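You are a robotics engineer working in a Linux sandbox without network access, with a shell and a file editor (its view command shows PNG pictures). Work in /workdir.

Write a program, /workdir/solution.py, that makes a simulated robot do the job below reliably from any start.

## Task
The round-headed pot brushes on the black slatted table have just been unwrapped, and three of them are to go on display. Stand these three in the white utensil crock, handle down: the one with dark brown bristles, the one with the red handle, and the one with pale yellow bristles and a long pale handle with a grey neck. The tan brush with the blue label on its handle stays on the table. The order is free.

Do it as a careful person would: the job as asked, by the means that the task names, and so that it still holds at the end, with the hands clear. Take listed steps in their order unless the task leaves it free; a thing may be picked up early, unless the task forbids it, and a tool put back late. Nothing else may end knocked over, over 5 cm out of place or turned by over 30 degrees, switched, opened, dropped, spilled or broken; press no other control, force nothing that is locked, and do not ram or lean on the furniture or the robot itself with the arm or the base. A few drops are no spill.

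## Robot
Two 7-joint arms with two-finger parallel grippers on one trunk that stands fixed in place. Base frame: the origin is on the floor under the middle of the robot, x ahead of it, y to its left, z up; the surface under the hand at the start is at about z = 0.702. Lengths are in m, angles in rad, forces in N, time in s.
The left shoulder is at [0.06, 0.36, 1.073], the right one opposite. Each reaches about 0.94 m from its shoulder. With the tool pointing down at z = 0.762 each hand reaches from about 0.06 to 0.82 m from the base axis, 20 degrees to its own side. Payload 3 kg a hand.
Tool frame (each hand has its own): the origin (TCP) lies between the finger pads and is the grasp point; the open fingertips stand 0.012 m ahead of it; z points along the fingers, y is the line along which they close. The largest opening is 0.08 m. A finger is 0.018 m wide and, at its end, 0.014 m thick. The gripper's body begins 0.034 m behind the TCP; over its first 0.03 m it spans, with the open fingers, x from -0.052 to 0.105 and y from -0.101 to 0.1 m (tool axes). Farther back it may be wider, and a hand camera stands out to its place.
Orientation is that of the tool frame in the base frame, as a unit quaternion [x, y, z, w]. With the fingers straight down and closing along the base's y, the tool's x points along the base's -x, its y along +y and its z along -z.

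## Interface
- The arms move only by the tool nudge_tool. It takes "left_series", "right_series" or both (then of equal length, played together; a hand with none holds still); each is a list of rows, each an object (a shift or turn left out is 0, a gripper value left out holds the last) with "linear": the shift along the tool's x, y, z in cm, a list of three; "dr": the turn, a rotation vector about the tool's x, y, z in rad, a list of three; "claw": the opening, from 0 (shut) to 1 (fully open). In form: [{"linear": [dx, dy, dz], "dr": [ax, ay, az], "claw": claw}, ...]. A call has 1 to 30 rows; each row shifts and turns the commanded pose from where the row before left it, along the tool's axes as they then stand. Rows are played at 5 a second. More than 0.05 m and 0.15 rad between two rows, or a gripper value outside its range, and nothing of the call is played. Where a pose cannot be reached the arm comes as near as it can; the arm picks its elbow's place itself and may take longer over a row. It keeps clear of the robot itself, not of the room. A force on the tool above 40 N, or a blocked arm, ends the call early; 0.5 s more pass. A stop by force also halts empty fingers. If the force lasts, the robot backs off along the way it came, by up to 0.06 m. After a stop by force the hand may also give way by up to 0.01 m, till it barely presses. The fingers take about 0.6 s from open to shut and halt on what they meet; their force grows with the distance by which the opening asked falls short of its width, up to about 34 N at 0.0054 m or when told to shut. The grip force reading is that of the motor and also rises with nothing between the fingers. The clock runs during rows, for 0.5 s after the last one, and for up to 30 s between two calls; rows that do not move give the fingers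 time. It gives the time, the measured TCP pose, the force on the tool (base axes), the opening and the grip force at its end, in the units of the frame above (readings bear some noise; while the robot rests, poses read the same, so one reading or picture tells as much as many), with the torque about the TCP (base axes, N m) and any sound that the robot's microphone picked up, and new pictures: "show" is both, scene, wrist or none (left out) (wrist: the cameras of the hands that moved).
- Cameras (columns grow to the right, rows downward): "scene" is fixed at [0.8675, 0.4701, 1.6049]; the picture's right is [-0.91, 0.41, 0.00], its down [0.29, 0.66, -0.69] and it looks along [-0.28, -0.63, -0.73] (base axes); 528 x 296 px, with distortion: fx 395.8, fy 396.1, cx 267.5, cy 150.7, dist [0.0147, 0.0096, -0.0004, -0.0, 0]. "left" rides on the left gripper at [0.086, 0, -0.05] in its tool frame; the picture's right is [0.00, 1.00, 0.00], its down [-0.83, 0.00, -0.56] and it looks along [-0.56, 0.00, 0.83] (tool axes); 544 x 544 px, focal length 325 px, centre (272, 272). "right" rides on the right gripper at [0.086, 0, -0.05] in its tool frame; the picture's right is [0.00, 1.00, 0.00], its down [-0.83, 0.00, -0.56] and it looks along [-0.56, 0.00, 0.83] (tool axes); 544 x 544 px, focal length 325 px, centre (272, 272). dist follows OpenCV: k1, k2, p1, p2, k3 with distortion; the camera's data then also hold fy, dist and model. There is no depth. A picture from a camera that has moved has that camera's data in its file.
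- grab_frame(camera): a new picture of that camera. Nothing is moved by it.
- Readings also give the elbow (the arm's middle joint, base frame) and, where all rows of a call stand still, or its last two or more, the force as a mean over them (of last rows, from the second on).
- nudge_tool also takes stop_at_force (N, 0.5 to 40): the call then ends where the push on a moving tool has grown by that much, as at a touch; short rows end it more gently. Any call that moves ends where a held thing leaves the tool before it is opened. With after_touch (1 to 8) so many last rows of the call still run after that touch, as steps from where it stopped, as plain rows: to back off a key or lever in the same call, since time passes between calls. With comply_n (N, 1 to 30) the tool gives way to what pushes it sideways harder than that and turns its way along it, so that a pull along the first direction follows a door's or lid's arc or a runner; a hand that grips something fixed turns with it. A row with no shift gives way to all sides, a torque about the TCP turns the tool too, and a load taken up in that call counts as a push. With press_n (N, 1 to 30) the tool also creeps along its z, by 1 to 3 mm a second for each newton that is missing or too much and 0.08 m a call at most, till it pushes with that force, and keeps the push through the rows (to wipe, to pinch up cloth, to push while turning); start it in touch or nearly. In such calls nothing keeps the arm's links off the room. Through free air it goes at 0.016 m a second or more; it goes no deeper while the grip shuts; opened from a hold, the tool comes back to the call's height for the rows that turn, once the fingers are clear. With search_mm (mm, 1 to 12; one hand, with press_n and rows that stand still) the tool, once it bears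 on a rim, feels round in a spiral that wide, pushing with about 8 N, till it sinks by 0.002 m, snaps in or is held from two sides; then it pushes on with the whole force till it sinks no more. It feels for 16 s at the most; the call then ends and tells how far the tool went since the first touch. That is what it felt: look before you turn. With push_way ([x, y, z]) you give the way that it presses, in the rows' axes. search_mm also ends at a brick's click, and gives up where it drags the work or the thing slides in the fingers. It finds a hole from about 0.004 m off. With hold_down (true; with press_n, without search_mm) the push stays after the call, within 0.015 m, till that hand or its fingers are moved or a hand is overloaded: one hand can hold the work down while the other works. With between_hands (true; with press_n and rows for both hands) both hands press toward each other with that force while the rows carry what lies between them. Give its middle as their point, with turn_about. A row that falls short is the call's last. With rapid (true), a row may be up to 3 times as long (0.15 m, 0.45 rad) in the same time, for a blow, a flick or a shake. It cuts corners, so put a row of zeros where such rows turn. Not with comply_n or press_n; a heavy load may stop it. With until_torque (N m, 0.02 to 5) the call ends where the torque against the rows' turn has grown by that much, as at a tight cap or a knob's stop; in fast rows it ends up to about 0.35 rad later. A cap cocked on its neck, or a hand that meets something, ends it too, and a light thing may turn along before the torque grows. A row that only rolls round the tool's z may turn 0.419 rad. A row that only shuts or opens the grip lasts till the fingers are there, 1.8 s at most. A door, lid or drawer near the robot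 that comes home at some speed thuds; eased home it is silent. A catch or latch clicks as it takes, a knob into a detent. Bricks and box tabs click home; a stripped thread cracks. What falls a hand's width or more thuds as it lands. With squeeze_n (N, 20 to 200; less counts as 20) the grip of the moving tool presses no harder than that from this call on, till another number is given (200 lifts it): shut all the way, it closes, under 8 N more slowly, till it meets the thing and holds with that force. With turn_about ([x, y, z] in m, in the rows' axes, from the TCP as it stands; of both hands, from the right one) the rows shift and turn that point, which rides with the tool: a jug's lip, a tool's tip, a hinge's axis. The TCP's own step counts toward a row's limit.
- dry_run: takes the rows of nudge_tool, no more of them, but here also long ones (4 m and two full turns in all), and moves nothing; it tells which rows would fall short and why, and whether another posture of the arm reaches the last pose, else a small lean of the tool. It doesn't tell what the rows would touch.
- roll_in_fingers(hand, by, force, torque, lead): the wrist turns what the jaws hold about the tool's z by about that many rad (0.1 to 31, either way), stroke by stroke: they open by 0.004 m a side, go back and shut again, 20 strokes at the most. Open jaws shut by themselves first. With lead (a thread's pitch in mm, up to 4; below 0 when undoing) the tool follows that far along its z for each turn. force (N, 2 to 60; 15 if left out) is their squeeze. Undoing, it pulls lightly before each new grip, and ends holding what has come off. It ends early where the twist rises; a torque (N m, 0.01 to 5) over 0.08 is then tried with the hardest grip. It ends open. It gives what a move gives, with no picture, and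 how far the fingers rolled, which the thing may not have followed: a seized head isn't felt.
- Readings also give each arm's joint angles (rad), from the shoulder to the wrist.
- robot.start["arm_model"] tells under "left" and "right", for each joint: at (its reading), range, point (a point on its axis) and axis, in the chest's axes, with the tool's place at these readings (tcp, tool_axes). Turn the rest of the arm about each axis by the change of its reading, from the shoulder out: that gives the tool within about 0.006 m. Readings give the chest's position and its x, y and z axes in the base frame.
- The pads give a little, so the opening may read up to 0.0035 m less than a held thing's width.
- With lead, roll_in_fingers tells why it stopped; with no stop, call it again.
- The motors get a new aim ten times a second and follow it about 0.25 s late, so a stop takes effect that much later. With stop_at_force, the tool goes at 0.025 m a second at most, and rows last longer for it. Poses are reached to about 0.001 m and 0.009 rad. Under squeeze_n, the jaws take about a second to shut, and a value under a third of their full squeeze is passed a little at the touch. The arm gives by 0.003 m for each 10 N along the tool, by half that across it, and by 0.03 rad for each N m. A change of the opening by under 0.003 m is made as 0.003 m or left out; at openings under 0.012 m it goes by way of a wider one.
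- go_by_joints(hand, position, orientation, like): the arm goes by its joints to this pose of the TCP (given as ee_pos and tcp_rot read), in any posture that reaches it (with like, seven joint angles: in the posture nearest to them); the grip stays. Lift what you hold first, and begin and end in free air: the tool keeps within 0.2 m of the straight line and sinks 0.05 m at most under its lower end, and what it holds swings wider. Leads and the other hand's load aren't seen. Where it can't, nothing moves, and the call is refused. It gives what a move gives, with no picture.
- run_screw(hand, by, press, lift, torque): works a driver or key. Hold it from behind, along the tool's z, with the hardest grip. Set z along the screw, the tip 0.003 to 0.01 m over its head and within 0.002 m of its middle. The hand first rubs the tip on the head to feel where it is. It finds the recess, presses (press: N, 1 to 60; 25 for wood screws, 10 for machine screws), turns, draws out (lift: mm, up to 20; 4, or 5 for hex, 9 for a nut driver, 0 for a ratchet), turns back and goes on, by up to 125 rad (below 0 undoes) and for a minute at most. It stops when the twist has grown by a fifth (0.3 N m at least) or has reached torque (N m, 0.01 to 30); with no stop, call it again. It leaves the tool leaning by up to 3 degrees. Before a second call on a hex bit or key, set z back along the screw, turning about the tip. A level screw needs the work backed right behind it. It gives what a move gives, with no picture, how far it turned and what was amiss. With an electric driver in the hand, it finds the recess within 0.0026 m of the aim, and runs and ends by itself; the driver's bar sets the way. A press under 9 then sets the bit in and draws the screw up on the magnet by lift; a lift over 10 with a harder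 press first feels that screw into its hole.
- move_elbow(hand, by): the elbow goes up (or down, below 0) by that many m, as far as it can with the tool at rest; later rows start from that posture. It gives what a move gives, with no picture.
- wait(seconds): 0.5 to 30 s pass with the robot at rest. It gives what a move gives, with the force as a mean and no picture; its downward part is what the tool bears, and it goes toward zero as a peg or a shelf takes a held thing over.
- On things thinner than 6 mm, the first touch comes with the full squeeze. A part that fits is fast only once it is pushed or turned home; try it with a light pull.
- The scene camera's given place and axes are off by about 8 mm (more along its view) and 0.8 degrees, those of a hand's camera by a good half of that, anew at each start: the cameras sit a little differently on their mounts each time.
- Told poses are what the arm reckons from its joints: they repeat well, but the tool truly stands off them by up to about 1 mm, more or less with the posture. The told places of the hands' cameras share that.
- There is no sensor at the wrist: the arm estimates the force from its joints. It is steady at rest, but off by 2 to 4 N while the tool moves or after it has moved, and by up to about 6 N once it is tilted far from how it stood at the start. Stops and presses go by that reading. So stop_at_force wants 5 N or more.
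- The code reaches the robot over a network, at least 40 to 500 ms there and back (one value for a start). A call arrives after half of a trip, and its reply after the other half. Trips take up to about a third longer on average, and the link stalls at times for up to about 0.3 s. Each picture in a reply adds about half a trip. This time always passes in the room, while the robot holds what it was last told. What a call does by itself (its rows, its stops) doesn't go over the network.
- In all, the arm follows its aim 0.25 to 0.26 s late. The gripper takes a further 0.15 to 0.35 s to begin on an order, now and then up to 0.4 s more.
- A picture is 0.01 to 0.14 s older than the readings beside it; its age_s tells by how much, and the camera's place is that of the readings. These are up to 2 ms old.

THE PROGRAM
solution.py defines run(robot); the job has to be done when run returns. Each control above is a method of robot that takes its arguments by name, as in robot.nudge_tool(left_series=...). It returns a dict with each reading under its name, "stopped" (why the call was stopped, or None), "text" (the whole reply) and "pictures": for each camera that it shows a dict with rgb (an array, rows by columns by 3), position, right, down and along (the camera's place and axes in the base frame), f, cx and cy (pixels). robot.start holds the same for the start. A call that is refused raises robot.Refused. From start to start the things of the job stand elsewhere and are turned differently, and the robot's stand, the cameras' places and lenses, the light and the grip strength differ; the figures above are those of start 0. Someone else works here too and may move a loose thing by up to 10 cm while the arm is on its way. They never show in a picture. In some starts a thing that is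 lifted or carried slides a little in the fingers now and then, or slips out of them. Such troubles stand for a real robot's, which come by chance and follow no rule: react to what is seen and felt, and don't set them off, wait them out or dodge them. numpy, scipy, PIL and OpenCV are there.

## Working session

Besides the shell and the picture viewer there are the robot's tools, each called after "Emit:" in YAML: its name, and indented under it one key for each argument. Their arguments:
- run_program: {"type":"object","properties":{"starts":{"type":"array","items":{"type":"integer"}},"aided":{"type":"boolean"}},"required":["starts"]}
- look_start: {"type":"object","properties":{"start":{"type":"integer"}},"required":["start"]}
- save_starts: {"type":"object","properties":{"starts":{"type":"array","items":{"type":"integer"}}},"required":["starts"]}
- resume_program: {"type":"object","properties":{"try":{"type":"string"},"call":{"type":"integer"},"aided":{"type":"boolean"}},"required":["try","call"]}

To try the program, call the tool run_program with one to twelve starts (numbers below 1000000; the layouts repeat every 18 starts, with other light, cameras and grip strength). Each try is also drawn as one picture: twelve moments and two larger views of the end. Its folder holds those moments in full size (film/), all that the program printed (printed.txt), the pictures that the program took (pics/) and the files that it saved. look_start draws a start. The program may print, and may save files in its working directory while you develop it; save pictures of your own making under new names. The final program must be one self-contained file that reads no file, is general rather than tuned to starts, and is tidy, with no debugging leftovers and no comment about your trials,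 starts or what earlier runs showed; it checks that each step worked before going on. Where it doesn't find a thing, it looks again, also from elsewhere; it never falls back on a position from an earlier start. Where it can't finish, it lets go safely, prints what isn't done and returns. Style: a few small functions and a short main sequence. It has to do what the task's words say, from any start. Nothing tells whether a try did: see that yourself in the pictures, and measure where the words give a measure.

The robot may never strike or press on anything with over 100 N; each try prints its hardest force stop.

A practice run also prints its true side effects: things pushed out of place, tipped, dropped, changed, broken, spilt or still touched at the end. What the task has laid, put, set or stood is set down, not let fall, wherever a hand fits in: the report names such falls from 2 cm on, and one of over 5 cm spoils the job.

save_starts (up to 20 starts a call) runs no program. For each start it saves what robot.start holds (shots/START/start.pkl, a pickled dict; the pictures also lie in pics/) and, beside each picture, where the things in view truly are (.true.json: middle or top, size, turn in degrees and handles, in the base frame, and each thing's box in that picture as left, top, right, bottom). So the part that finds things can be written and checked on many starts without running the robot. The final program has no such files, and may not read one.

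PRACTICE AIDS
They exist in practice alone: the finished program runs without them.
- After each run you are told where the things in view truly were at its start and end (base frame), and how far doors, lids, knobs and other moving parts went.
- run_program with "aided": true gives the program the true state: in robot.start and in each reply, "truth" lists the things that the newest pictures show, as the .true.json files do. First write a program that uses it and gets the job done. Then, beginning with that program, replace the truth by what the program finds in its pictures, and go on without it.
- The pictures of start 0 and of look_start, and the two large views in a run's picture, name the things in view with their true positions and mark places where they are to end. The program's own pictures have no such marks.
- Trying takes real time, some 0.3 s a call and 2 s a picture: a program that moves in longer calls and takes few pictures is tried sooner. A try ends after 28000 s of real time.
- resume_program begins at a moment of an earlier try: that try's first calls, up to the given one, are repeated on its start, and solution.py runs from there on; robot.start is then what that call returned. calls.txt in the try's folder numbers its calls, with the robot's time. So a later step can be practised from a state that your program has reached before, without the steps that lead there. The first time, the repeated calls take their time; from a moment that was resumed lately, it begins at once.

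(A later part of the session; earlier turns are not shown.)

View /workdir/tmp/m.png

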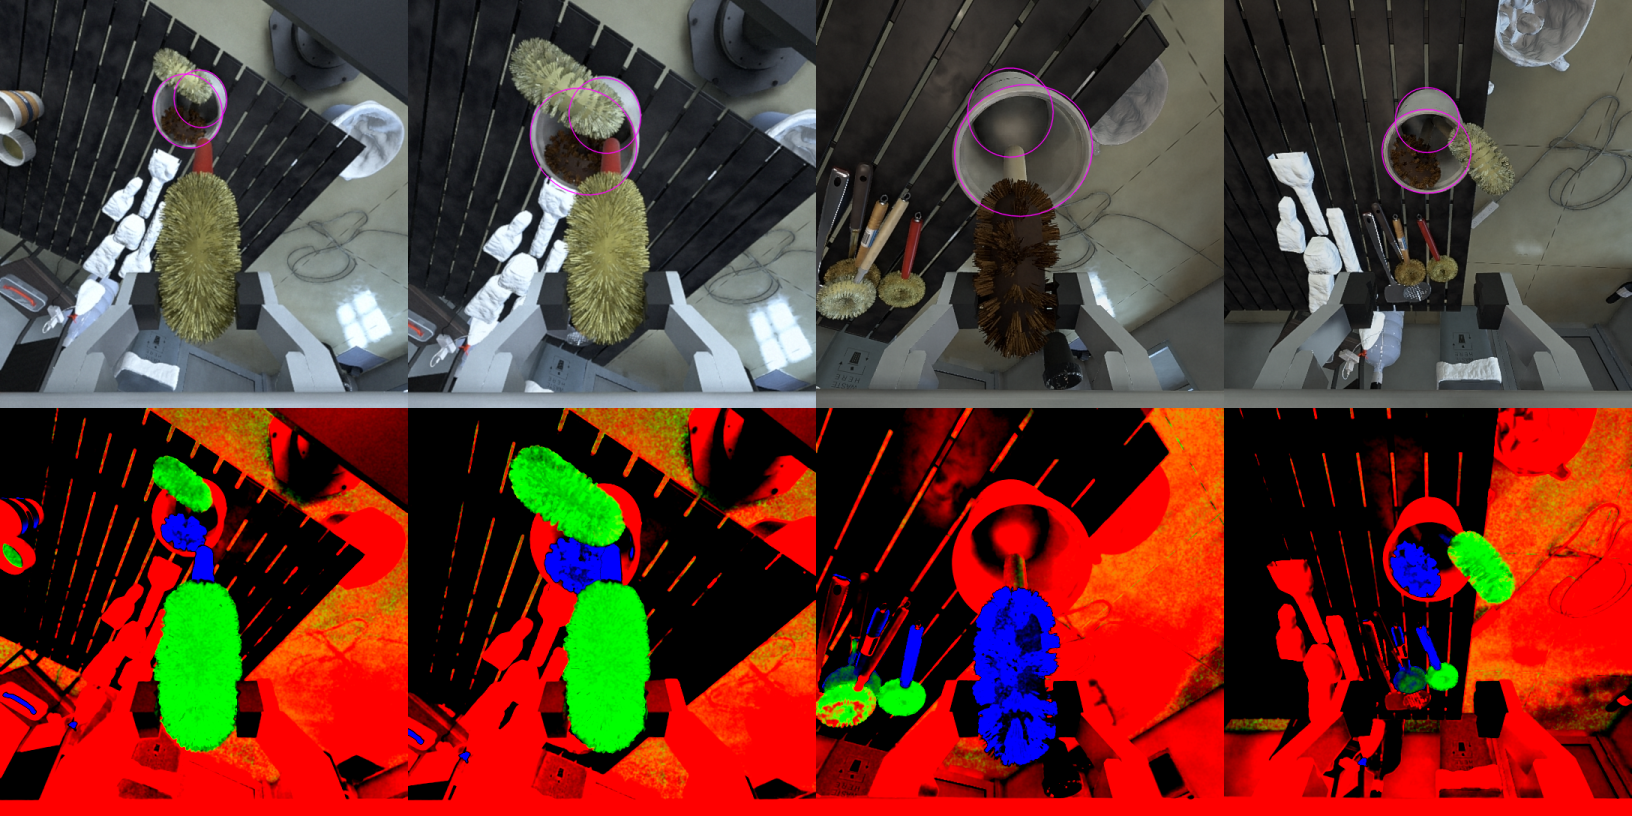

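```bash
cd /workdir && cat build.sh && wc -l src/*.py && cat src/a_head.py src/b_see.py
```

```text
#!/bin/bash
cd /workdir; cat src/a_head.py src/b_see.py src/c_move.py src/d_job.py > solution.py
[ "$1" = final ] || cat src/z_dev.py $2 >> solution.py
python3 -m py_compile solution.py && wc -l solution.py
  128 src/a_head.py
  162 src/b_see.py
  164 src/c_move.py
  215 src/d_job.py
   78 src/z_dev.py
  747 total
"""Stand three pot brushes, handle down, in the utensil crock.

One hand lifts a brush by its handle and offers the head to the other, which takes it by
its faces, lowers it into the crock until the handle touches the bottom, and lets go.
A pose is a pair (position, rotation matrix). A brush's pose has its origin in the middle
of the head, x from the handle to the head and z across the head's faces.
"""
from collections import namedtuple
from contextlib import suppress

import cv2
import numpy as np
from scipy.spatial.distance import cdist
from scipy.spatial.transform import Rotation

# neck, end, tip, grip: from the middle of the head to the handle's two ends, to the end of its
# hanging ring and to where it is picked up. radii: of the handle at its two ends.
# foot, mouth, slot: how far off the crock's axis it is stood, at the bottom and at the rim, and which way.
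Brush = namedtuple("Brush", "name bristles handle neck end tip grip radii foot mouth slot")
# The brushes on top of the heap come first; the short one needs the crock's whole mouth.
BRUSHES = [Brush("dark brown", "brown", "wood", 0.043, 0.135, 0.135, 0.075, (0.009, 0.0103), -0.004, 0.009, -0.4),
           Brush("pale yellow", "yellow", "wood", 0.067, 0.211, 0.229, 0.094, (0.008, 0.0092), 0.016, 0.033, -2.5),
           Brush("red-handled", "olive", "red", 0.042, 0.175, 0.195, 0.105, (0.0075, 0.0105), 0.016, 0.033, 1.7)]
HEAD_RING, HEAD_TUBE, HEAD_GRIP = 0.0245, 0.0187, 0.02
TABLE = 0.702
CROCK_RADIUS, CROCK_WALL, CROCK_FLOOR, CROCK_RIM = 0.0615, 0.008, TABLE + 0.009, TABLE + 0.16

SIDE = {"left": 1, "right": -1}
OTHER = {"left": "right", "right": "left"}
UPPER_ARM, FOREARM = 0.3265, 0.3928
# The gripper as balls (x, y, z, radius) in the tool's frame.
FINGERS = np.array([[0, side * y, z, radius] for side in (-1, 1)
                    for y, z, radius in ((0.028, 0.002, 0.011), (0.032, -0.018, 0.014))])
PALM = np.array([[0, y, -0.064, 0.03] for y in np.linspace(-0.07, 0.07, 5)] +
                [[0, -0.085, -0.049, 0.015], [0, 0.085, -0.049, 0.015], [-0.032, 0, -0.056, 0.022],
                 [0.045, 0, -0.062, 0.025], [0.085, 0, -0.057, 0.023], [0, 0, -0.13, 0.055], [0, 0, -0.2, 0.06]])

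# Hue in degrees, saturation and brightness, each as a range, in logarithmic colour.
COLOURS = {"wood": ((35, 76), (0.07, 0.36), (4.0, 9.0)),
           "red": ((-20, 28), (0.35, 9.0), (2.8, 9.0)),
           "brown": ((30, 68), (0.27, 9.0), (0.0, 4.3)),
           "yellow": ((79, 120), (0.12, 0.50), (3.9, 9.0)),
           "olive": ((75, 105), (0.33, 9.0), (3.2, 9.0)),
           "white": ((-999, 999), (-9.0, 0.16), (4.15, 9.0)),
           "black": ((-999, 999), (-9.0, 0.2), (0.0, 4.1))}

X, Y, UP = np.eye(3)
RNG = np.random.default_rng(0)


class Setback(Exception):
    """A step did not work; the brush is to be looked for and tried again."""


# ---------------------------------------------------------------- geometry

def unit(v):
    return v / np.maximum(np.linalg.norm(v, axis=-1, keepdims=True), 1e-9)


def across(v, axis):
    """The direction of v's part at right angles to a unit axis."""
    return unit(v - np.sum(v * axis, axis=-1, keepdims=True) * axis)


def turn(vector):
    return Rotation.from_rotvec(vector).as_matrix()


def frame(x, z):
    """The rotation with this x axis, and its z axis as near to z as may be."""
    x = unit(x)
    z = across(z, x)
    return np.stack([x, np.cross(z, x), z], axis=-1)


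def level(angle):
    return np.stack([np.cos(angle), np.sin(angle), 0 * angle], axis=-1)


def circle(count):
    return level(np.arange(count) * 2 * np.pi / count)


def grid(*axes):
    return np.stack(np.meshgrid(*axes), axis=-1).reshape(-1, len(axes))


def compose(a, b):
    return a[0] + a[1] @ b[0], a[1] @ b[1]


def invert(a):
    return -a[1].T @ a[0], a[1].T


def shifted(pose, offset):
    """The pose moved along its own axes."""
    return pose[0] + pose[1] @ offset, pose[1]


def placed(balls, pose):
    """Balls (x, y, z, radius) moved to a pose, or to each of several poses."""
    centres = pose[0][..., None, :] + balls[:, :3] @ np.swapaxes(pose[1], -1, -2)
    return np.concatenate([centres, np.broadcast_to(balls[:, 3:], centres[..., :1].shape)], axis=-1)


def maximise(score, spread, rounds=14, count=500):
    """Cross-entropy search round zero; score(samples, gap) is judged ever more finely."""
    mean, cover = np.zeros(len(spread)), np.diag(np.square(spread))
    for gap in np.geomspace(0.005, 0.001, rounds):
        samples = RNG.multivariate_normal(mean, cover, count)
        samples[0] = mean
        best = samples[np.argsort(-score(samples, gap))[:count // 16]]
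        cover = 0.25 * cover + 0.75 * (best - mean).T @ (best - mean) / len(best)
        mean = best.mean(axis=0)
    return mean


def peaks(places, scores, count, apart):
    """The indices of the best scores whose places lie apart from each other."""
    found, scores = [], scores.copy()
    while len(found) < count and scores.max() > -np.inf:
        found.append(scores.argmax())
        scores[np.linalg.norm(places - places[found[-1]], axis=1) < apart] = -np.inf
    return found


# ---------------------------------------------------------------- seeing

def within(values, limits, soft):
    return np.clip(np.minimum(values - limits[0], limits[1] - values) / soft + 0.5, 0, 1)


def colour_maps(rgb):
    """For each named colour, how well each pixel has it; and the brightness."""
    log = np.log(cv2.GaussianBlur(rgb.astype(np.float32), (0, 0), 0.8) + 6)
    light = log.mean(axis=2)
    tint = log[..., :2] - log[..., 1:]
    tint -= np.median(tint[np.linalg.norm(tint, axis=2) < 0.16], axis=0) + np.float32([0, 0.01])
    hue, depth = np.degrees(np.arctan2(tint[..., 1], tint[..., 0])), np.linalg.norm(tint, axis=2)
    maps = {name: within(hue, hues, 16) * within(depth, depths, 0.09) * within(light, lights, 0.5)
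            for name, (hues, depths, lights) in COLOURS.items()}
    return dict(maps, light=light)


class View:
    """A picture that can be read at points in space."""

    def __init__(self, picture, mount_error=np.zeros(3)):
        self.axes = np.column_stack([picture["right"], picture["down"], picture["along"]])
        self.eye = picture["position"] + self.axes @ mount_error
        self.focal = np.array([picture["f"], picture.get("fy", picture["f"])])
        self.centre = np.array([picture["cx"], picture["cy"]])
        self.bulge = picture.get("dist", [0, 0])[:2]
        self.maps = colour_maps(picture["rgb"])

    def read(self, name, points):
        """The map's values at an array (n, m, 3) of points; 0 outside the picture."""
        local = (points - self.eye) @ self.axes
        flat = np.clip(local[..., :2] / np.maximum(local[..., 2:], 1e-4), -3, 3)
        r2 = np.sum(flat ** 2, axis=-1, keepdims=True)
        pixels = flat * (1 + self.bulge[0] * r2 + self.bulge[1] * r2 ** 2) * self.focal + self.centre
        return cv2.remap(self.maps[name], pixels.astype(np.float32), None, cv2.INTER_LINEAR)

    def step(self, name, points, outward):
        """By how much the map falls across an outline."""
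        return self.read(name, points - outward) - self.read(name, points + outward)


def mount_error(picture, tool, opening):
    """Where a hand's camera truly sits, in its own axes, from the edges of the dark finger pads."""
    view = View(picture)
    side = np.linspace([0.009, 0.0092, 0.009], [0.009, 0.0092, -0.005], 14)
    base = np.linspace([0.0085, 0.008, -0.0055], [-0.0085, 0.008, -0.0055], 14)
    edge = np.vstack([side, base]) + Y * opening / 2
    edges = np.vstack([edge, edge * [1, -1, 1]])
    inward = -np.sign(edges[:, 1:2]) * tool[1][:, 1]
    edges = tool[0] + edges @ tool[1].T
    error = np.zeros(3)
    for reach, gap in ((0.015, 0.0008), (0.002, 0.0003)):
        errors = error + grid(*[np.linspace(-reach, reach, 31)] * 3)
        contrast = view.step("light", edges - errors[:, None], inward * gap)
        error = errors[np.tanh(contrast / 0.5).mean(axis=1).argmax()]
    return view.axes.T @ error


def head_score(brush, view, places, turns, gap):
    """How well the picture shows this brush's head at each of these poses."""
    place, normal = places[:, None], turns[:, None, :, 2]
    ray = place - view.eye
    outward = across(circle(20) @ view.axes.T, unit(ray))
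    extent = HEAD_TUBE + HEAD_RING * np.sqrt(np.abs(1 - np.sum(outward * normal, axis=-1, keepdims=True) ** 2))
    outward = unit(outward - extent * ray / np.sum(ray ** 2, axis=-1, keepdims=True))
    ring = place + HEAD_RING * across(outward, normal)
    outline = sum(view.step(brush.bristles, ring + HEAD_TUBE * outward, outward * width) for width in (2 * gap, 0.005))
    return 0.4 * outline.mean(axis=1) + 0.2 * view.read(brush.bristles, ring).mean(axis=1)


def handle_score(brush, view, places, turns, gap):
    """How well the picture shows the handle's two sides and its end at each of these poses."""
    place, axis = places[:, None], turns[:, None, :, 0]
    middle = place - np.linspace(brush.neck + 0.004, brush.end - 0.004, 14)[:, None] * axis
    side, radii = unit(np.cross(axis, middle - view.eye)), np.linspace(*brush.radii, 14)[:, None]
    sides = sum(view.step(brush.handle, middle + way * radii, way * gap) for way in (side, -side))
    end = place - brush.end * axis
    ray = unit(end - view.eye)
    outward = across(-axis, ray)
    tip = view.step(brush.handle, end + radii[-1] * outward * np.abs(np.sum(ray * axis, -1, keepdims=True)),
                    outward * 1.5 * gap)
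    return 0.425 * sides.mean(axis=1) + 0.15 * tip[:, 0]


def brush_score(brush, views, places, turns, gap):
    return sum(head_score(brush, view, places, turns, gap) + handle_score(brush, view, places, turns, gap)
               for view in views) / (2 * len(views))


def match(score, brush, views, pose):
    return score(brush, views, pose[0][None], pose[1][None], 0.003)[0]


def fit_brush(brush, views, pose, spread, pivot=0.0):
    """The pose near this one that best fits the views. It may shift along, and turn about, its own
    axes by about `spread`; it turns about the point `pivot` down the handle."""
    def moved(changes):
        turns = pose[1] @ turn(changes[:, 3:])
        return pose[0] + (changes[:, :3] - pivot * X) @ pose[1].T + pivot * turns[:, :, 0], turns

    def score(changes, gap):
        return brush_score(brush, views, *moved(changes), gap) - 0.004 * np.sum((changes / spread) ** 2, axis=1)

    places, turns = moved(maximise(score, spread)[None])
    return places[0], turns[0]


def spot_brush(brush, view):
    """The likeliest pose of a brush lying on the table in one view, and how well it fits."""
    places = grid(np.arange(0.1, 1.15, 0.012), np.arange(-0.95, 0.95, 0.012), [TABLE + 0.035])
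    heads = head_score(brush, view, places, np.eye(3)[None], 0.006)
    near = places[peaks(places, heads, 12, 0.02)]
    places = np.concatenate([near + (view.eye - near) * rise / (view.eye[2] - TABLE) for rise in (-0.017, 0, 0.02)])
    slopes = (places[:, 2] - TABLE - 0.011) / brush.end
    turns = frame((circle(120) + slopes[:, None, None] * UP).reshape(-1, 3), UP)
    places = np.repeat(places, 120, axis=0)
    scores = brush_score(brush, [view], places, turns, 0.006)
    poses = [fit_brush(brush, [view], (places[i], turns[i]), [0.006, 0.006, 0.004, 0.1, 0.03, 0.05], brush.end / 2)
             for i in peaks(places - brush.end * turns[:, :, 0], scores, 3, 0.015)]
    return max(((match(brush_score, brush, [view], pose), pose) for pose in poses), key=lambda found: found[0])


def spot_standing(brush, view, crock):
    """The likeliest pose of a brush standing in the crock, and how well its head fits."""
    lean, way, roll = grid(np.linspace(0.03, 0.45, 8), np.arange(40) * np.pi / 20, np.arange(6) * np.pi / 6).T
    turns = frame(UP + lean[:, None] * level(way), level(roll))
    places = crock + (CROCK_FLOOR - CROCK_RIM) * UP + brush.tip * turns[:, :, 0]
    best = head_score(brush, view, places, turns, 0.004).argmax()
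    pose = fit_brush(brush, [view], (places[best], turns[best]), [0.005, 0.005, 0.005, 0.2, 0.02, 0.02])
    return match(head_score, brush, view, pose), pose


def crock_score(view, places, gap):
    """How well the picture shows the white crock with the middle of its rim at each of these places."""
    place, radial = places[:, None], circle(36)
    rim = view.read("light", place + (CROCK_RADIUS - CROCK_WALL / 2) * radial)
    bright = sum(np.tanh((rim - view.read("light", place + radius * radial)) / 0.3)
                 for radius in (CROCK_RADIUS + gap, CROCK_RADIUS - CROCK_WALL - gap))
    middle = place - np.linspace(0, CROCK_RIM - TABLE, 6)[:, None] * UP
    side = unit(np.cross(UP, middle - view.eye))
    far = unit((place - view.eye) * [1, 1, 0])
    arc = unit(far + np.linspace(-1.5, 1.5, 7)[:, None] * side[:, :1])
    outline = [view.step("white", centre + way * CROCK_RADIUS, way * 2 * gap)
               for centre, way in ((middle, side), (middle, -side), (place, arc), (middle[:, -1:], -arc))]
    filled = view.read("white", place + (CROCK_RADIUS - 0.006) * radial)
    return (0.25 * bright.mean(axis=1) + 0.5 * np.hstack(outline).mean(axis=1)) * filled.mean(axis=1)


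def fit_crock(view, place):
    """The place of the crock's rim near this one that best fits the view, and how well."""
    place = place + maximise(lambda shifts, gap: crock_score(view, place + shifts, gap + 0.001), [0.006, 0.006, 1e-6])
    return crock_score(view, place[None], 0.003)[0], place


def spot_crock(view):
    """The likeliest place of the crock's rim in one view, and how well it fits."""
    places = grid(np.arange(0.1, 1.1, 0.008), np.arange(-0.9, 0.9, 0.008), [CROCK_RIM])
    return max((fit_crock(view, places[i]) for i in peaks(places, crock_score(view, places, 0.006), 3, 0.02)),
               key=lambda found: found[0])
```

```bash
cd /workdir && cat src/c_move.py src/z_dev.py
```

```text
# ---------------------------------------------------------------- moving

class Rig:
    """The robot with its latest readings, what it holds and what it has seen."""

    def __init__(self, robot):
        self.robot, self.now = robot, robot.start
        pictures, model = robot.start["pictures"], robot.start["arm_model"]
        self.shoulder = {hand: np.add(robot.start["chest position"], model[hand]["point"][0]) for hand in SIDE}
        self.rest = {hand: (self.shoulder[hand] + [0.27, side * 0.27, 0.08], frame(-X - side * Y, -UP))
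                     for hand, side in SIDE.items()}
        self.mount = {hand: mount_error(pictures[hand], self.pose(hand), self.width(hand)) for hand in SIDE}
        self.overview = View(pictures["scene"])
        self.load = {}          # hand: (brush, its pose in the tool's frame)
        self.crock = None       # the middle of its rim
        self.lying = {}         # brush: its pose when last seen on the table
        self.offered = []       # the brushes that have been brought over the crock
        self.standing = {}      # brush: its pose from the middle of the crock's rim
        self.blocked = []       # the places that the tool was kept from reaching

    def pose(self, hand):
        return np.array(self.now[hand + "_ee_pos"]), Rotation.from_quat(self.now[hand + "_tcp_rot"]).as_matrix()

    def width(self, hand):
        return self.now[hand + "_grip_width"]

    def look(self, camera):
        picture = self.robot.grab_frame(camera=camera)["pictures"][camera]
        return View(picture, self.mount.get(camera, np.zeros(3)))

    def command(self, control, **arguments):
        """Call a control, and notice if it is refused or a brush has left the fingers."""
        try:
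            self.now = control(**arguments)
        except self.robot.Refused as reason:
            raise Setback(f"a move was refused ({reason})")
        for hand in [hand for hand in self.load if self.width(hand) < 0.008]:
            del self.load[hand]
            raise Setback("it slipped out of the fingers")

    def grip(self, hand, opening):
        if opening > 0:
            self.load.pop(hand, None)
        self.command(self.robot.nudge_tool, **{hand + "_series": [{"claw": min(opening / 0.08, 1.0)}] * 3})
        return self.width(hand)

    def advance(self, hand, goal, step=0.04, **stops):
        """Move the tool straight toward a pose; the distance that is left."""
        place, axes = self.pose(hand)
        shift, twist = goal[0] - place, Rotation.from_matrix(axes.T @ goal[1]).as_rotvec()
        count = int(max(np.linalg.norm(shift) / step, np.linalg.norm(twist) / 0.12)) + 1
        rows = [{"linear": (100 * shift @ axes @ turn(twist * row / count) / count).tolist(),
                 "dr": (twist / count).tolist()} for row in range(count)]
        for first in range(0, count, 30):
            self.command(self.robot.nudge_tool, **{hand + "_series": rows[first:first + 30]}, **stops)
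            if self.now["stopped"]:
                break
        return np.linalg.norm(goal[0] - self.pose(hand)[0])

    def glide(self, hand, goal, **options):
        if self.advance(hand, goal, **options) > 0.006:
            self.blocked.append(goal[0])
            raise Setback("the hand was held up")

    def travel(self, hand, goal):
        """Go to a pose, elbow up, by a way that passes over the crock and its brushes."""
        start, end = (aloft(self, pose, self.load.get(hand)) for pose in (self.pose(hand), goal))
        if start[0][2] > self.pose(hand)[0][2] + 0.02:
            self.advance(hand, start)
        wrist, _, roll = limb(self, hand, end)
        ahead, aside, _ = wrist - self.shoulder[hand]
        self.command(self.robot.go_by_joints, hand=hand, position=end[0].tolist(),
                     orientation=Rotation.from_matrix(end[1]).as_quat().tolist(),
                     like=[float(-SIDE[hand] * np.arctan2(aside, ahead)), 0.2, 0.0, 1.9, 0.0, 1.05, float(roll - 0.785)])
        if np.linalg.norm(goal[0] - self.pose(hand)[0]) > 0.003:
            self.glide(hand, goal)

    def park(self, hand):
        if np.linalg.norm(self.pose(hand)[0] - self.rest[hand][0]) > 0.02:
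            self.travel(hand, self.rest[hand])


# ---------------------------------------------------------------- planning

def brush_balls(brush):
    return np.vstack([np.column_stack([HEAD_RING * circle(8), np.full(8, HEAD_TUBE)]),
                      np.linspace([-0.04, 0, 0, 0.009], [0.009 - brush.tip, 0, 0, 0.009], 12)])


def hand_balls(load):
    return np.vstack([FINGERS, PALM] + ([placed(brush_balls(load[0]), load[1])] if load else []))


def lowest(balls):
    return (balls[..., 2] - balls[..., 3]).min(axis=-1)


def obstacles(rig):
    """The crock's upper half and the upper part of each brush in it, as sets of balls."""
    if rig.crock is None:
        return []
    wall = np.vstack([(CROCK_RADIUS - 0.004) * circle(24) - depth * UP for depth in (0.004, 0.04, 0.08)])
    sets = [np.column_stack([wall, np.full(len(wall), 0.004)])]
    sets += [placed(brush_balls(brush), pose) for brush, pose in rig.standing.items()]
    return [balls[balls[:, 2] > -0.09] + [*rig.crock, 0] for balls in sets]


def aloft(rig, tool, load, way=UP):
    """The tool's pose moved this way until it and its load are higher than all that is in the crock."""
    inside = [brush for brush in rig.offered if not load or brush != load[0]]
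    top = max([CROCK_RIM] + [CROCK_FLOOR + brush.tip + HEAD_RING + HEAD_TUBE for brush in inside])
    rise = np.maximum(top + 0.04 - lowest(placed(hand_balls(load), tool)), 0)
    return tool[0] + rise[..., None] * way / way[..., 2:], tool[1]


def limb(rig, hand, tool):
    """The wrist, the raised elbow, and the last joint's angle from the middle of its range, at a pose."""
    shoulder, axis = rig.shoulder[hand], tool[1][..., 2]
    heel, elbow = tool[0] - 0.207 * axis, shoulder
    for _ in range(2):
        inward = across(elbow - heel, axis)
        wrist = heel + 0.088 * inward
        line, span = unit(wrist - shoulder), np.linalg.norm(wrist - shoulder, axis=-1, keepdims=True)
        foot = np.clip((UPPER_ARM ** 2 - FOREARM ** 2 + span ** 2) / (2 * span), -UPPER_ARM, UPPER_ARM)
        elbow = shoulder + foot * line + np.sqrt(UPPER_ARM ** 2 - foot ** 2) * across(UP, line)
    roll = SIDE[hand] * np.arctan2(np.sum(inward * tool[1][..., 1], axis=-1), np.sum(inward * tool[1][..., 0], axis=-1))
    return wrist, elbow, (roll + 0.785 + np.pi) % (2 * np.pi) - np.pi


def shortfall(values, enough, least):
    """A cost that is 0 from `enough` up and 1 at `least`, and rises steeply below that."""
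    return (np.maximum(enough - values, 0) / (enough - least)) ** 3


def strain(rig, hand, tools, load=None):
    """The cost of each pose: for lack of reach, and for nearness to the table, the crock and its brushes."""
    wrist, elbow, roll = limb(rig, hand, tools)
    line = wrist - rig.shoulder[hand]
    cost = (shortfall(UPPER_ARM + FOREARM - np.linalg.norm(line, axis=1), 0.05, 0.012)
            + shortfall(np.linalg.norm(line[:, :2], axis=1), 0.32, 0.18) + shortfall(2.86 - np.abs(roll), 0.6, 0.15)
            + shortfall(lowest(placed(PALM, tools)) - TABLE, 0.04, 0.012))
    arm = np.linspace(wrist, elbow, 6, axis=1)
    balls = np.hstack([placed(hand_balls(load), tools), np.dstack([arm, np.full(arm.shape[:2], 0.07)])])
    for others in obstacles(rig):
        gaps = (cdist(balls[..., :3].reshape(-1, 3), others[:, :3]) - others[:, 3]).min(axis=1)
        cost += shortfall((gaps.reshape(len(balls), -1) - balls[..., 3]).min(axis=1), 0.035, 0.0)
    for place in rig.blocked:
        cost += 3 * np.exp(-np.sum((tools[0] - place) ** 2, axis=1) / 0.015 ** 2)
    return cost


def exposure(rig, places):
    """The cost of holding a brush over each place: least over the middle of a bare patch of table."""
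    around = np.vstack([radius * circle(12) for radius in (0.04, 0.09, 0.14, 0.19)])
    return 1 - rig.overview.read("black", (places * [1, 1, 0])[:, None] + around + TABLE * UP).mean(axis=1)


def cheapest(poses, costs):
    """The hand and the pose with the least cost; costs is a dict by hand."""
    hand = min(costs, key=lambda hand: costs[hand].min())
    best = costs[hand].argmin()
    return hand, (poses[0][best], poses[1][best])



# ================================================================ development harness
import pickle, time, traceback
np.set_printoptions(precision=3, suppress=True, linewidth=250)
_LOG = open("log.txt", "w"); _PICS = []; _FITS = []; _T = {}
_KEY = {"dark brown": "coir pot", "pale yellow": "nylon pot", "red-handled": "red-h"}
def _note(*a): print(*a, file=_LOG, flush=True)
def _truth(key):
    return next((t for n, t in _T.items() if n.startswith(key)), None)
def _err(brush, pose):
    t = _truth(_KEY[brush.name])
    if not t: return ""
    yaw, tilt = np.radians(t["yaw"]), np.radians(t["tilt"])
    u = np.array([np.cos(tilt) * np.cos(yaw), np.cos(tilt) * np.sin(yaw), np.sin(tilt)])
    u = max((u, -u, u * [-1, -1, 1], u * [1, 1, -1]), key=lambda v: v @ pose[1][:, 0])
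    h = t["centre"] + u * (t["size"][0] / 2 - 0.04)
    e = [pose[1].T @ (pose[0] - d * pose[1][:, 0] - (h - d * u)) * 1000 for d in (0, brush.grip, brush.tip)]
    return "ERR head %s grip %s tip %s" % tuple(np.round(x).astype(int) for x in e)
class _Proxy:
    def __init__(s, r): s.r = r; s.start = r.start; s.Refused = r.Refused; s.n = 0
    def __getattr__(s, name):
        def call(**kw):
            s.n += 1
            try: out = getattr(s.r, name)(**kw)
            except s.Refused as e:
                _note(s.n, name, "REFUSED", kw.get("position"), e); raise
            for t in out.get("truth") or []: _T[t["name"]] = t
            if name == "grab_frame":
                p = out["pictures"][kw["camera"]]; _PICS.append(dict(p, cam=kw["camera"], call=s.n, truth=out.get("truth"), rgb=cv2.imencode(".png", p["rgb"])[1]))
                _note(s.n, "pic", len(_PICS) - 1, kw["camera"])
            else:
                h = kw.get("hand") or ("left" if "left_series" in kw else "right")
                _note(s.n, name[:5], h[0], "t%.0f" % out["clock"], np.array(out[h + "_ee_pos"]), "w", out[h + "_grip_width"], "F", out[h + "_wrist_force"],
                      "q", np.round(out[h + "_joint angles"], 2), ("like7 %.2f" % kw["like"][6]) if "like" in kw else "", "STOP " + out["stopped"][:90] if out["stopped"] else "",
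                      "SOUND " + out["text"][out["text"].find("sound"):][:80] if "sound" in out["text"] else "")
            return out
        return call
def _wrap(name, after):
    f = globals()[name]
    def g(*a, **k):
        _wrap.depth += 1
        try: r = f(*a, **k)
        finally: _wrap.depth -= 1
        if not _wrap.depth: after(r, *a, **k)
        return r
    globals()[name] = g
_wrap.depth = 0
_vinit = View.__init__
def _vi(self, picture, *a):
    _vinit(self, picture, *a); self.n = len(_PICS) - 1
    if _PICS and "eye" not in _PICS[-1]: _PICS[-1]["eye"] = self.eye
View.__init__ = _vi
def _cerr(p):
    t = _truth("utensil"); return "ERR %s" % np.round((p - t["centre"])[:2] * 1000) if t else ""
def _b(tag, brush, views, pose, q):
    _FITS.append((tag, brush.name, [v.n for v in views], pose)); _note("   ", tag, brush.name, "q", np.round(q, 2), pose[0], pose[1][:, 0], pose[1][:, 2], _err(brush, pose))
def _c(r, v, *a):
    _FITS.append(("crock", "", [v.n], r[1])); _note("    crock q %.2f" % r[0], r[1], _cerr(r[1]))
_wrap("spot_brush", lambda r, b, v: _b("spot", b, [v], r[1], r[0]))
_wrap("spot_standing", lambda r, b, v, c: _b("standing", b, [v], r[1], r[0]))
_wrap("fit_brush", lambda r, b, vs, *a: _b("fit", b, vs, r, [[match(s, b, v, r) for s in (head_score, handle_score)] for v in vs][-1] + [match(brush_score, b, [v], r) for v in vs]))
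_wrap("spot_crock", _c); _wrap("fit_crock", _c)
_wrap("cheapest", lambda r, poses, costs: _note("    plan", r[0], r[1][0], "z", r[1][1][:, 2], "x", r[1][1][:, 0], {h: round(float(c.min()), 2) for h, c in costs.items()}))
def _stage(name):
    f = globals()[name]
    def g(*a, **k):
        _note("==", name, *[x.name if isinstance(x, Brush) else x for x in a[1:]])
        try: return f(*a, **k)
        except Setback as e:
            _note("!! SETBACK in", name, e); raise
    globals()[name] = g
for _n in ("survey", "pick_up", "hand_over", "lower_into_crock", "put_down", "clear_hands"): _stage(_n)
_run = run
def run(robot):
    try: _run(_Proxy(robot))
    except Exception: print(traceback.format_exc()[-900:]); _note(traceback.format_exc())
    finally: pickle.dump((_PICS, _FITS), open("log.pkl", "wb"))
```

```bash
cd /workdir && cat src/d_job.py
```

```text
# ---------------------------------------------------------------- the job

def look_down_at(rig, place):
    """A view from above by the hand that holds a brush, or else by the one that gets there best."""
    load = next(iter(rig.load.values()), None)
    heading, aside = grid(np.arange(16) * np.pi / 8, [-0.14, 0.14] if load else [0.0]).T
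    turns = frame(-level(heading), -UP)
    tools = aloft(rig, (place * [1, 1, 0] + 1.12 * UP + aside[:, None] * turns[:, :, 1], turns), load)
    tools = tools[0] + (0.42 * (tools[0][:, 2:] - place[2]) - 0.065) * turns[:, :, 0], turns
    liking = -0.1 * np.cos(heading) + (2 * exposure(rig, tools[0]) if load else 0)
    hand, tool = cheapest(tools, {hand: strain(rig, hand, tools, load) + liking for hand in rig.load or SIDE})
    rig.park(OTHER[hand])
    rig.travel(hand, tool)
    return rig.look(hand)


def guesses(rig, spot, last, place_of):
    """Where to look for a thing: where it last was, where the scene camera shows it, then all over."""
    if last is not None:
        yield place_of(last)
    yield place_of(spot(rig.look("scene"))[1])
    yield from grid([0.45, 0.75], [-0.15, 0.15, -0.45, 0.45], [TABLE])


def search(rig, name, spot, enough, last, place_of):
    """Look for a thing with a hand's camera until it is seen well enough; the view and the find."""
    for place in guesses(rig, spot, last, place_of):
        view = look_down_at(rig, place)
        quality, found = spot(view)
        if quality > enough:
            return view, found
    raise Setback(f"the {name} was not found")


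def survey(rig):
    """Find the crock and see which brushes stand in it; the view."""
    view, rig.crock = search(rig, "crock", spot_crock, 0.3, rig.crock, lambda place: place)
    rig.standing = {}
    for brush in rig.offered:
        quality, (place, axes) = spot_standing(brush, view, rig.crock)
        if quality > 0.3 and all(brush != held for held, _ in rig.load.values()):
            rig.standing[brush] = place - rig.crock, axes
    return view


def plan_grasp(rig, brush, hands):
    """The hand and the pose that take the lying brush by its handle, with the camera at the handle's end."""
    place, axes = rig.lying[brush]
    slide, lean, roll = grid([-0.005, 0, 0.012, 0.024, 0.036], np.radians(range(0, 17, 4)), np.radians(range(-20, 21, 5))).T
    turns = frame(-axes[:, 0], -UP) @ turn(roll[:, None] * X) @ turn(-lean[:, None] * Y)
    tools = shifted((place - (brush.grip + slide[:, None]) * axes[:, 0], turns), -0.002 * UP)
    above = aloft(rig, tools, (brush, compose(invert((tools[0][0], turns[0])), (place, axes))), -turns[:, :, 2])
    over_crock = rig.crock + 0.3 * UP + 0.04 * circle(8), frame(-circle(8), -UP)
    liking = (slide / 0.035) ** 2 + (lean / 0.25) ** 2 + (roll / 0.2) ** 2
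    return cheapest(tools, {hand: strain(rig, hand, tools) + strain(rig, hand, above) + liking
                            + strain(rig, OTHER[hand], over_crock).min() for hand in hands})


def confirm(rig, brush, views, spread):
    """Fit the lying brush to these views; it must show well in each of them."""
    rig.lying[brush] = fit_brush(brush, views, rig.lying[brush], spread, brush.grip)
    if min(match(brush_score, brush, [view], rig.lying[brush]) for view in views) < 0.45:
        raise Setback("it is no longer where it was")


def pick_up(rig, brush):
    """Find the brush, take it by the handle and lift it; the hand that holds it."""
    _, rig.lying[brush] = search(rig, "brush", lambda view: spot_brush(brush, view), 0.5, rig.lying.get(brush),
                                 lambda pose: shifted(pose, -brush.grip * X)[0])
    hand, grasp = plan_grasp(rig, brush, SIDE)
    rig.park(OTHER[hand])
    views = []
    for aside in (-0.06, 0.06):
        rig.travel(hand, aloft(rig, shifted(grasp, [0.07, aside, -0.22]), None))
        views.append(rig.look(hand))
    confirm(rig, brush, views, [0.008, 0.005, 0.008, 0.2, 0.06, 0.04])
    rig.grip(hand, 0.036)
    rig.glide(hand, shifted(plan_grasp(rig, brush, [hand])[1], -0.05 * UP))
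    confirm(rig, brush, views + [rig.look(hand)], [0.002, 0.003, 0.002, 0.05, 0.015, 0.015])
    _, grasp = plan_grasp(rig, brush, [hand])
    rig.glide(hand, grasp, stop_at_force=8)
    if not 0.011 < rig.grip(hand, 0) < 0.025:
        rig.blocked.append(grasp[0])
        raise Setback("the fingers did not close on the handle")
    rig.load[hand] = brush, compose(invert(rig.pose(hand)), rig.lying[brush])
    rig.glide(hand, shifted(grasp, -0.08 * UP), step=0.015)
    rig.advance(hand, aloft(rig, grasp, rig.load[hand], -grasp[1][:, 2]))
    return hand


def hand_over(rig, giver):
    """Pass the brush to the other hand, which takes its head by the faces; that hand."""
    taker, (brush, held) = OTHER[giver], rig.load[giver]
    taken = HEAD_GRIP * UP, frame(-UP, -SIDE[taker] * Y)
    ahead, aside, swerve = grid(np.arange(0.4, 0.76, 0.05), np.arange(-0.5, 0.51, 0.05), [-0.5, 0, 0.5]).T
    heads = np.column_stack([ahead, aside, 0 * ahead + TABLE]), frame(level(SIDE[taker] * np.pi / 2 + swerve) + UP, UP)
    offers = aloft(rig, compose(heads, invert(held)), (brush, held))
    takes = compose(compose(offers, held), invert(taken))
    costs = (strain(rig, giver, offers) + strain(rig, taker, takes) + strain(rig, taker, shifted(takes, [0.08, 0, -0.14]))
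             + 3 * exposure(rig, offers[0]) + 0.3 * swerve ** 2)
    rig.travel(giver, cheapest(offers, {giver: costs})[1])
    rig.grip(taker, 0.08)
    pose, views = compose(rig.pose(giver), held), []
    for offset in ([0.08, 0, -0.14], [0, 0, -0.1]):
        (rig.glide if views else rig.travel)(taker, shifted(compose(pose, invert(taken)), offset))
        views.append(rig.look(taker))
    pose = fit_brush(brush, views, pose, [0.01, 0.003, 0.004, 0.2, 0.1, 0.03], brush.grip)
    if min(match(head_score, brush, view, pose) for view in views) < 0.3:
        raise Setback("its head is not seen in the hand")
    rig.load[giver] = brush, compose(invert(rig.pose(giver)), pose)
    rig.glide(taker, compose(pose, invert(taken)), stop_at_force=8)
    if not 0.025 < rig.grip(taker, 0) < 0.04:
        raise Setback("the fingers did not close on the head")
    rig.load[taker] = brush, taken
    rig.grip(giver, 0.06)
    rig.glide(giver, shifted(rig.pose(giver), -0.11 * UP))
    rig.park(giver)
    return taker


def plan_entry(rig, hand):
    """The tool's pose at which the held brush stands on the crock's bottom, clear of the others."""
    brush, held = load = rig.load[hand]
    way, roll = grid(np.arange(36) * np.pi / 18, [0, np.pi]).T
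    feet = rig.crock + (CROCK_FLOOR - CROCK_RIM) * UP + brush.foot * level(way)
    axes = unit(rig.crock + brush.mouth * level(way) - feet)
    tools = compose((feet + brush.tip * axes, frame(axes, level(way + roll))), invert(held))
    costs = sum(strain(rig, hand, (tools[0] + rise * axes, tools[1]), load) for rise in (0, 0.04, 0.08))
    costs += strain(rig, hand, aloft(rig, tools, load, axes)) - 0.5 * np.cos(way - brush.slot) + 0.05 * tools[1][:, 0, 0]
    return cheapest(tools, {hand: costs})[1]


def lower_into_crock(rig, hand):
    """Bring the handle's tip into the crock's mouth and down to its bottom."""
    brush, held = rig.load[hand]
    view = survey(rig)
    pose = fit_brush(brush, [view], compose(rig.pose(hand), held), [0.005, 0.004, 0.001, 0.01, 0.02, 0.08], -HEAD_GRIP)
    rig.load[hand] = brush, compose(invert(rig.pose(hand)), pose)
    if brush not in rig.offered:
        rig.offered.append(brush)
    goal = plan_entry(rig, hand)
    axis = goal[1] @ rig.load[hand][1][1][:, 0]
    rig.travel(hand, aloft(rig, goal, rig.load[hand], axis))
    for rise in (0.135, 0.025):
        quality, place = fit_crock(rig.look(hand), rig.crock)
        if quality < 0.15 or np.linalg.norm(place - rig.crock) > 0.012:
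            raise Setback("the crock is no longer where it was")
        goal, rig.crock = (goal[0] + place - rig.crock, goal[1]), place
        if rig.advance(hand, (goal[0] + rise * axis, goal[1]), stop_at_force=8) > 0.006:
            break
    else:
        rig.advance(hand, (goal[0] - 0.008 * axis, goal[1]), step=0.003, stop_at_force=5)
    if (rig.pose(hand)[0] - goal[0]) @ axis > 0.012:
        rig.blocked.append(goal[0])
        raise Setback("the handle did not reach the bottom")


def stand_in_crock(rig, hand):
    """Stand the held brush in the crock, let go, and see that it stands."""
    brush = rig.load[hand][0]
    for tries_left in range(4, -1, -1):
        try:
            lower_into_crock(rig, hand)
            break
        except Setback:
            if hand not in rig.load or not tries_left:
                raise
    rig.grip(hand, rig.width(hand) + 0.013)
    rig.advance(hand, (rig.pose(hand)[0] + 0.12 * UP, rig.pose(hand)[1]))
    survey(rig)
    if brush not in rig.standing:
        raise Setback("it is not seen standing in the crock")


def put_down(rig, hand):
    """Lower the held brush to the table near where it lay, until it touches."""
    brush, held = load = rig.load[hand]
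    place, axes = shifted(rig.lying[brush], -brush.grip * X)
    swerve, roll = grid(np.arange(-6, 6) * np.pi / 6, np.arange(4) * np.pi / 2).T
    turns = turn(swerve[:, None] * UP) @ frame(axes[:, 0] * [1, 1, 0] + 0.2 * UP, UP) @ turn(roll[:, None] * X)
    tools = compose(shifted((place + 0.02 * UP, turns), brush.grip * X), invert(held))
    _, goal = cheapest(tools, {hand: strain(rig, hand, tools, load) + np.abs(swerve)})
    rig.travel(hand, aloft(rig, goal, load))
    rig.advance(hand, (goal[0] - 0.04 * UP, goal[1]), stop_at_force=6)


def clear_hands(rig):
    """Let go of whatever is held, gently, and take both hands away."""
    for hand in sorted(SIDE, key=lambda hand: hand in rig.load):
        with suppress(Setback):
            if hand in rig.load:
                put_down(rig, hand)
        with suppress(Setback):
            if np.linalg.norm(rig.pose(hand)[0] - rig.rest[hand][0]) > 0.02:
                rig.grip(hand, max(rig.width(hand) + 0.013, 0.036))
                rig.advance(hand, shifted(rig.pose(hand), -0.1 * UP))
                rig.park(hand)


def run(robot):
    rig = Rig(robot)
    for brush in [brush for _ in range(2) for brush in BRUSHES for _ in range(3)]:
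        try:
            if brush not in rig.standing:
                survey(rig)
            if brush not in rig.standing:
                stand_in_crock(rig, hand_over(rig, pick_up(rig, brush)))
        except Setback as setback:
            print(f"The {brush.name} brush: {setback}.")
            clear_hands(rig)
    clear_hands(rig)
    missing = [brush.name for brush in BRUSHES if brush not in rig.standing]
    print(f"Not done: no {' and no '.join(missing)} brush stands in the crock." if missing
          else "All three brushes stand in the crock.")
```

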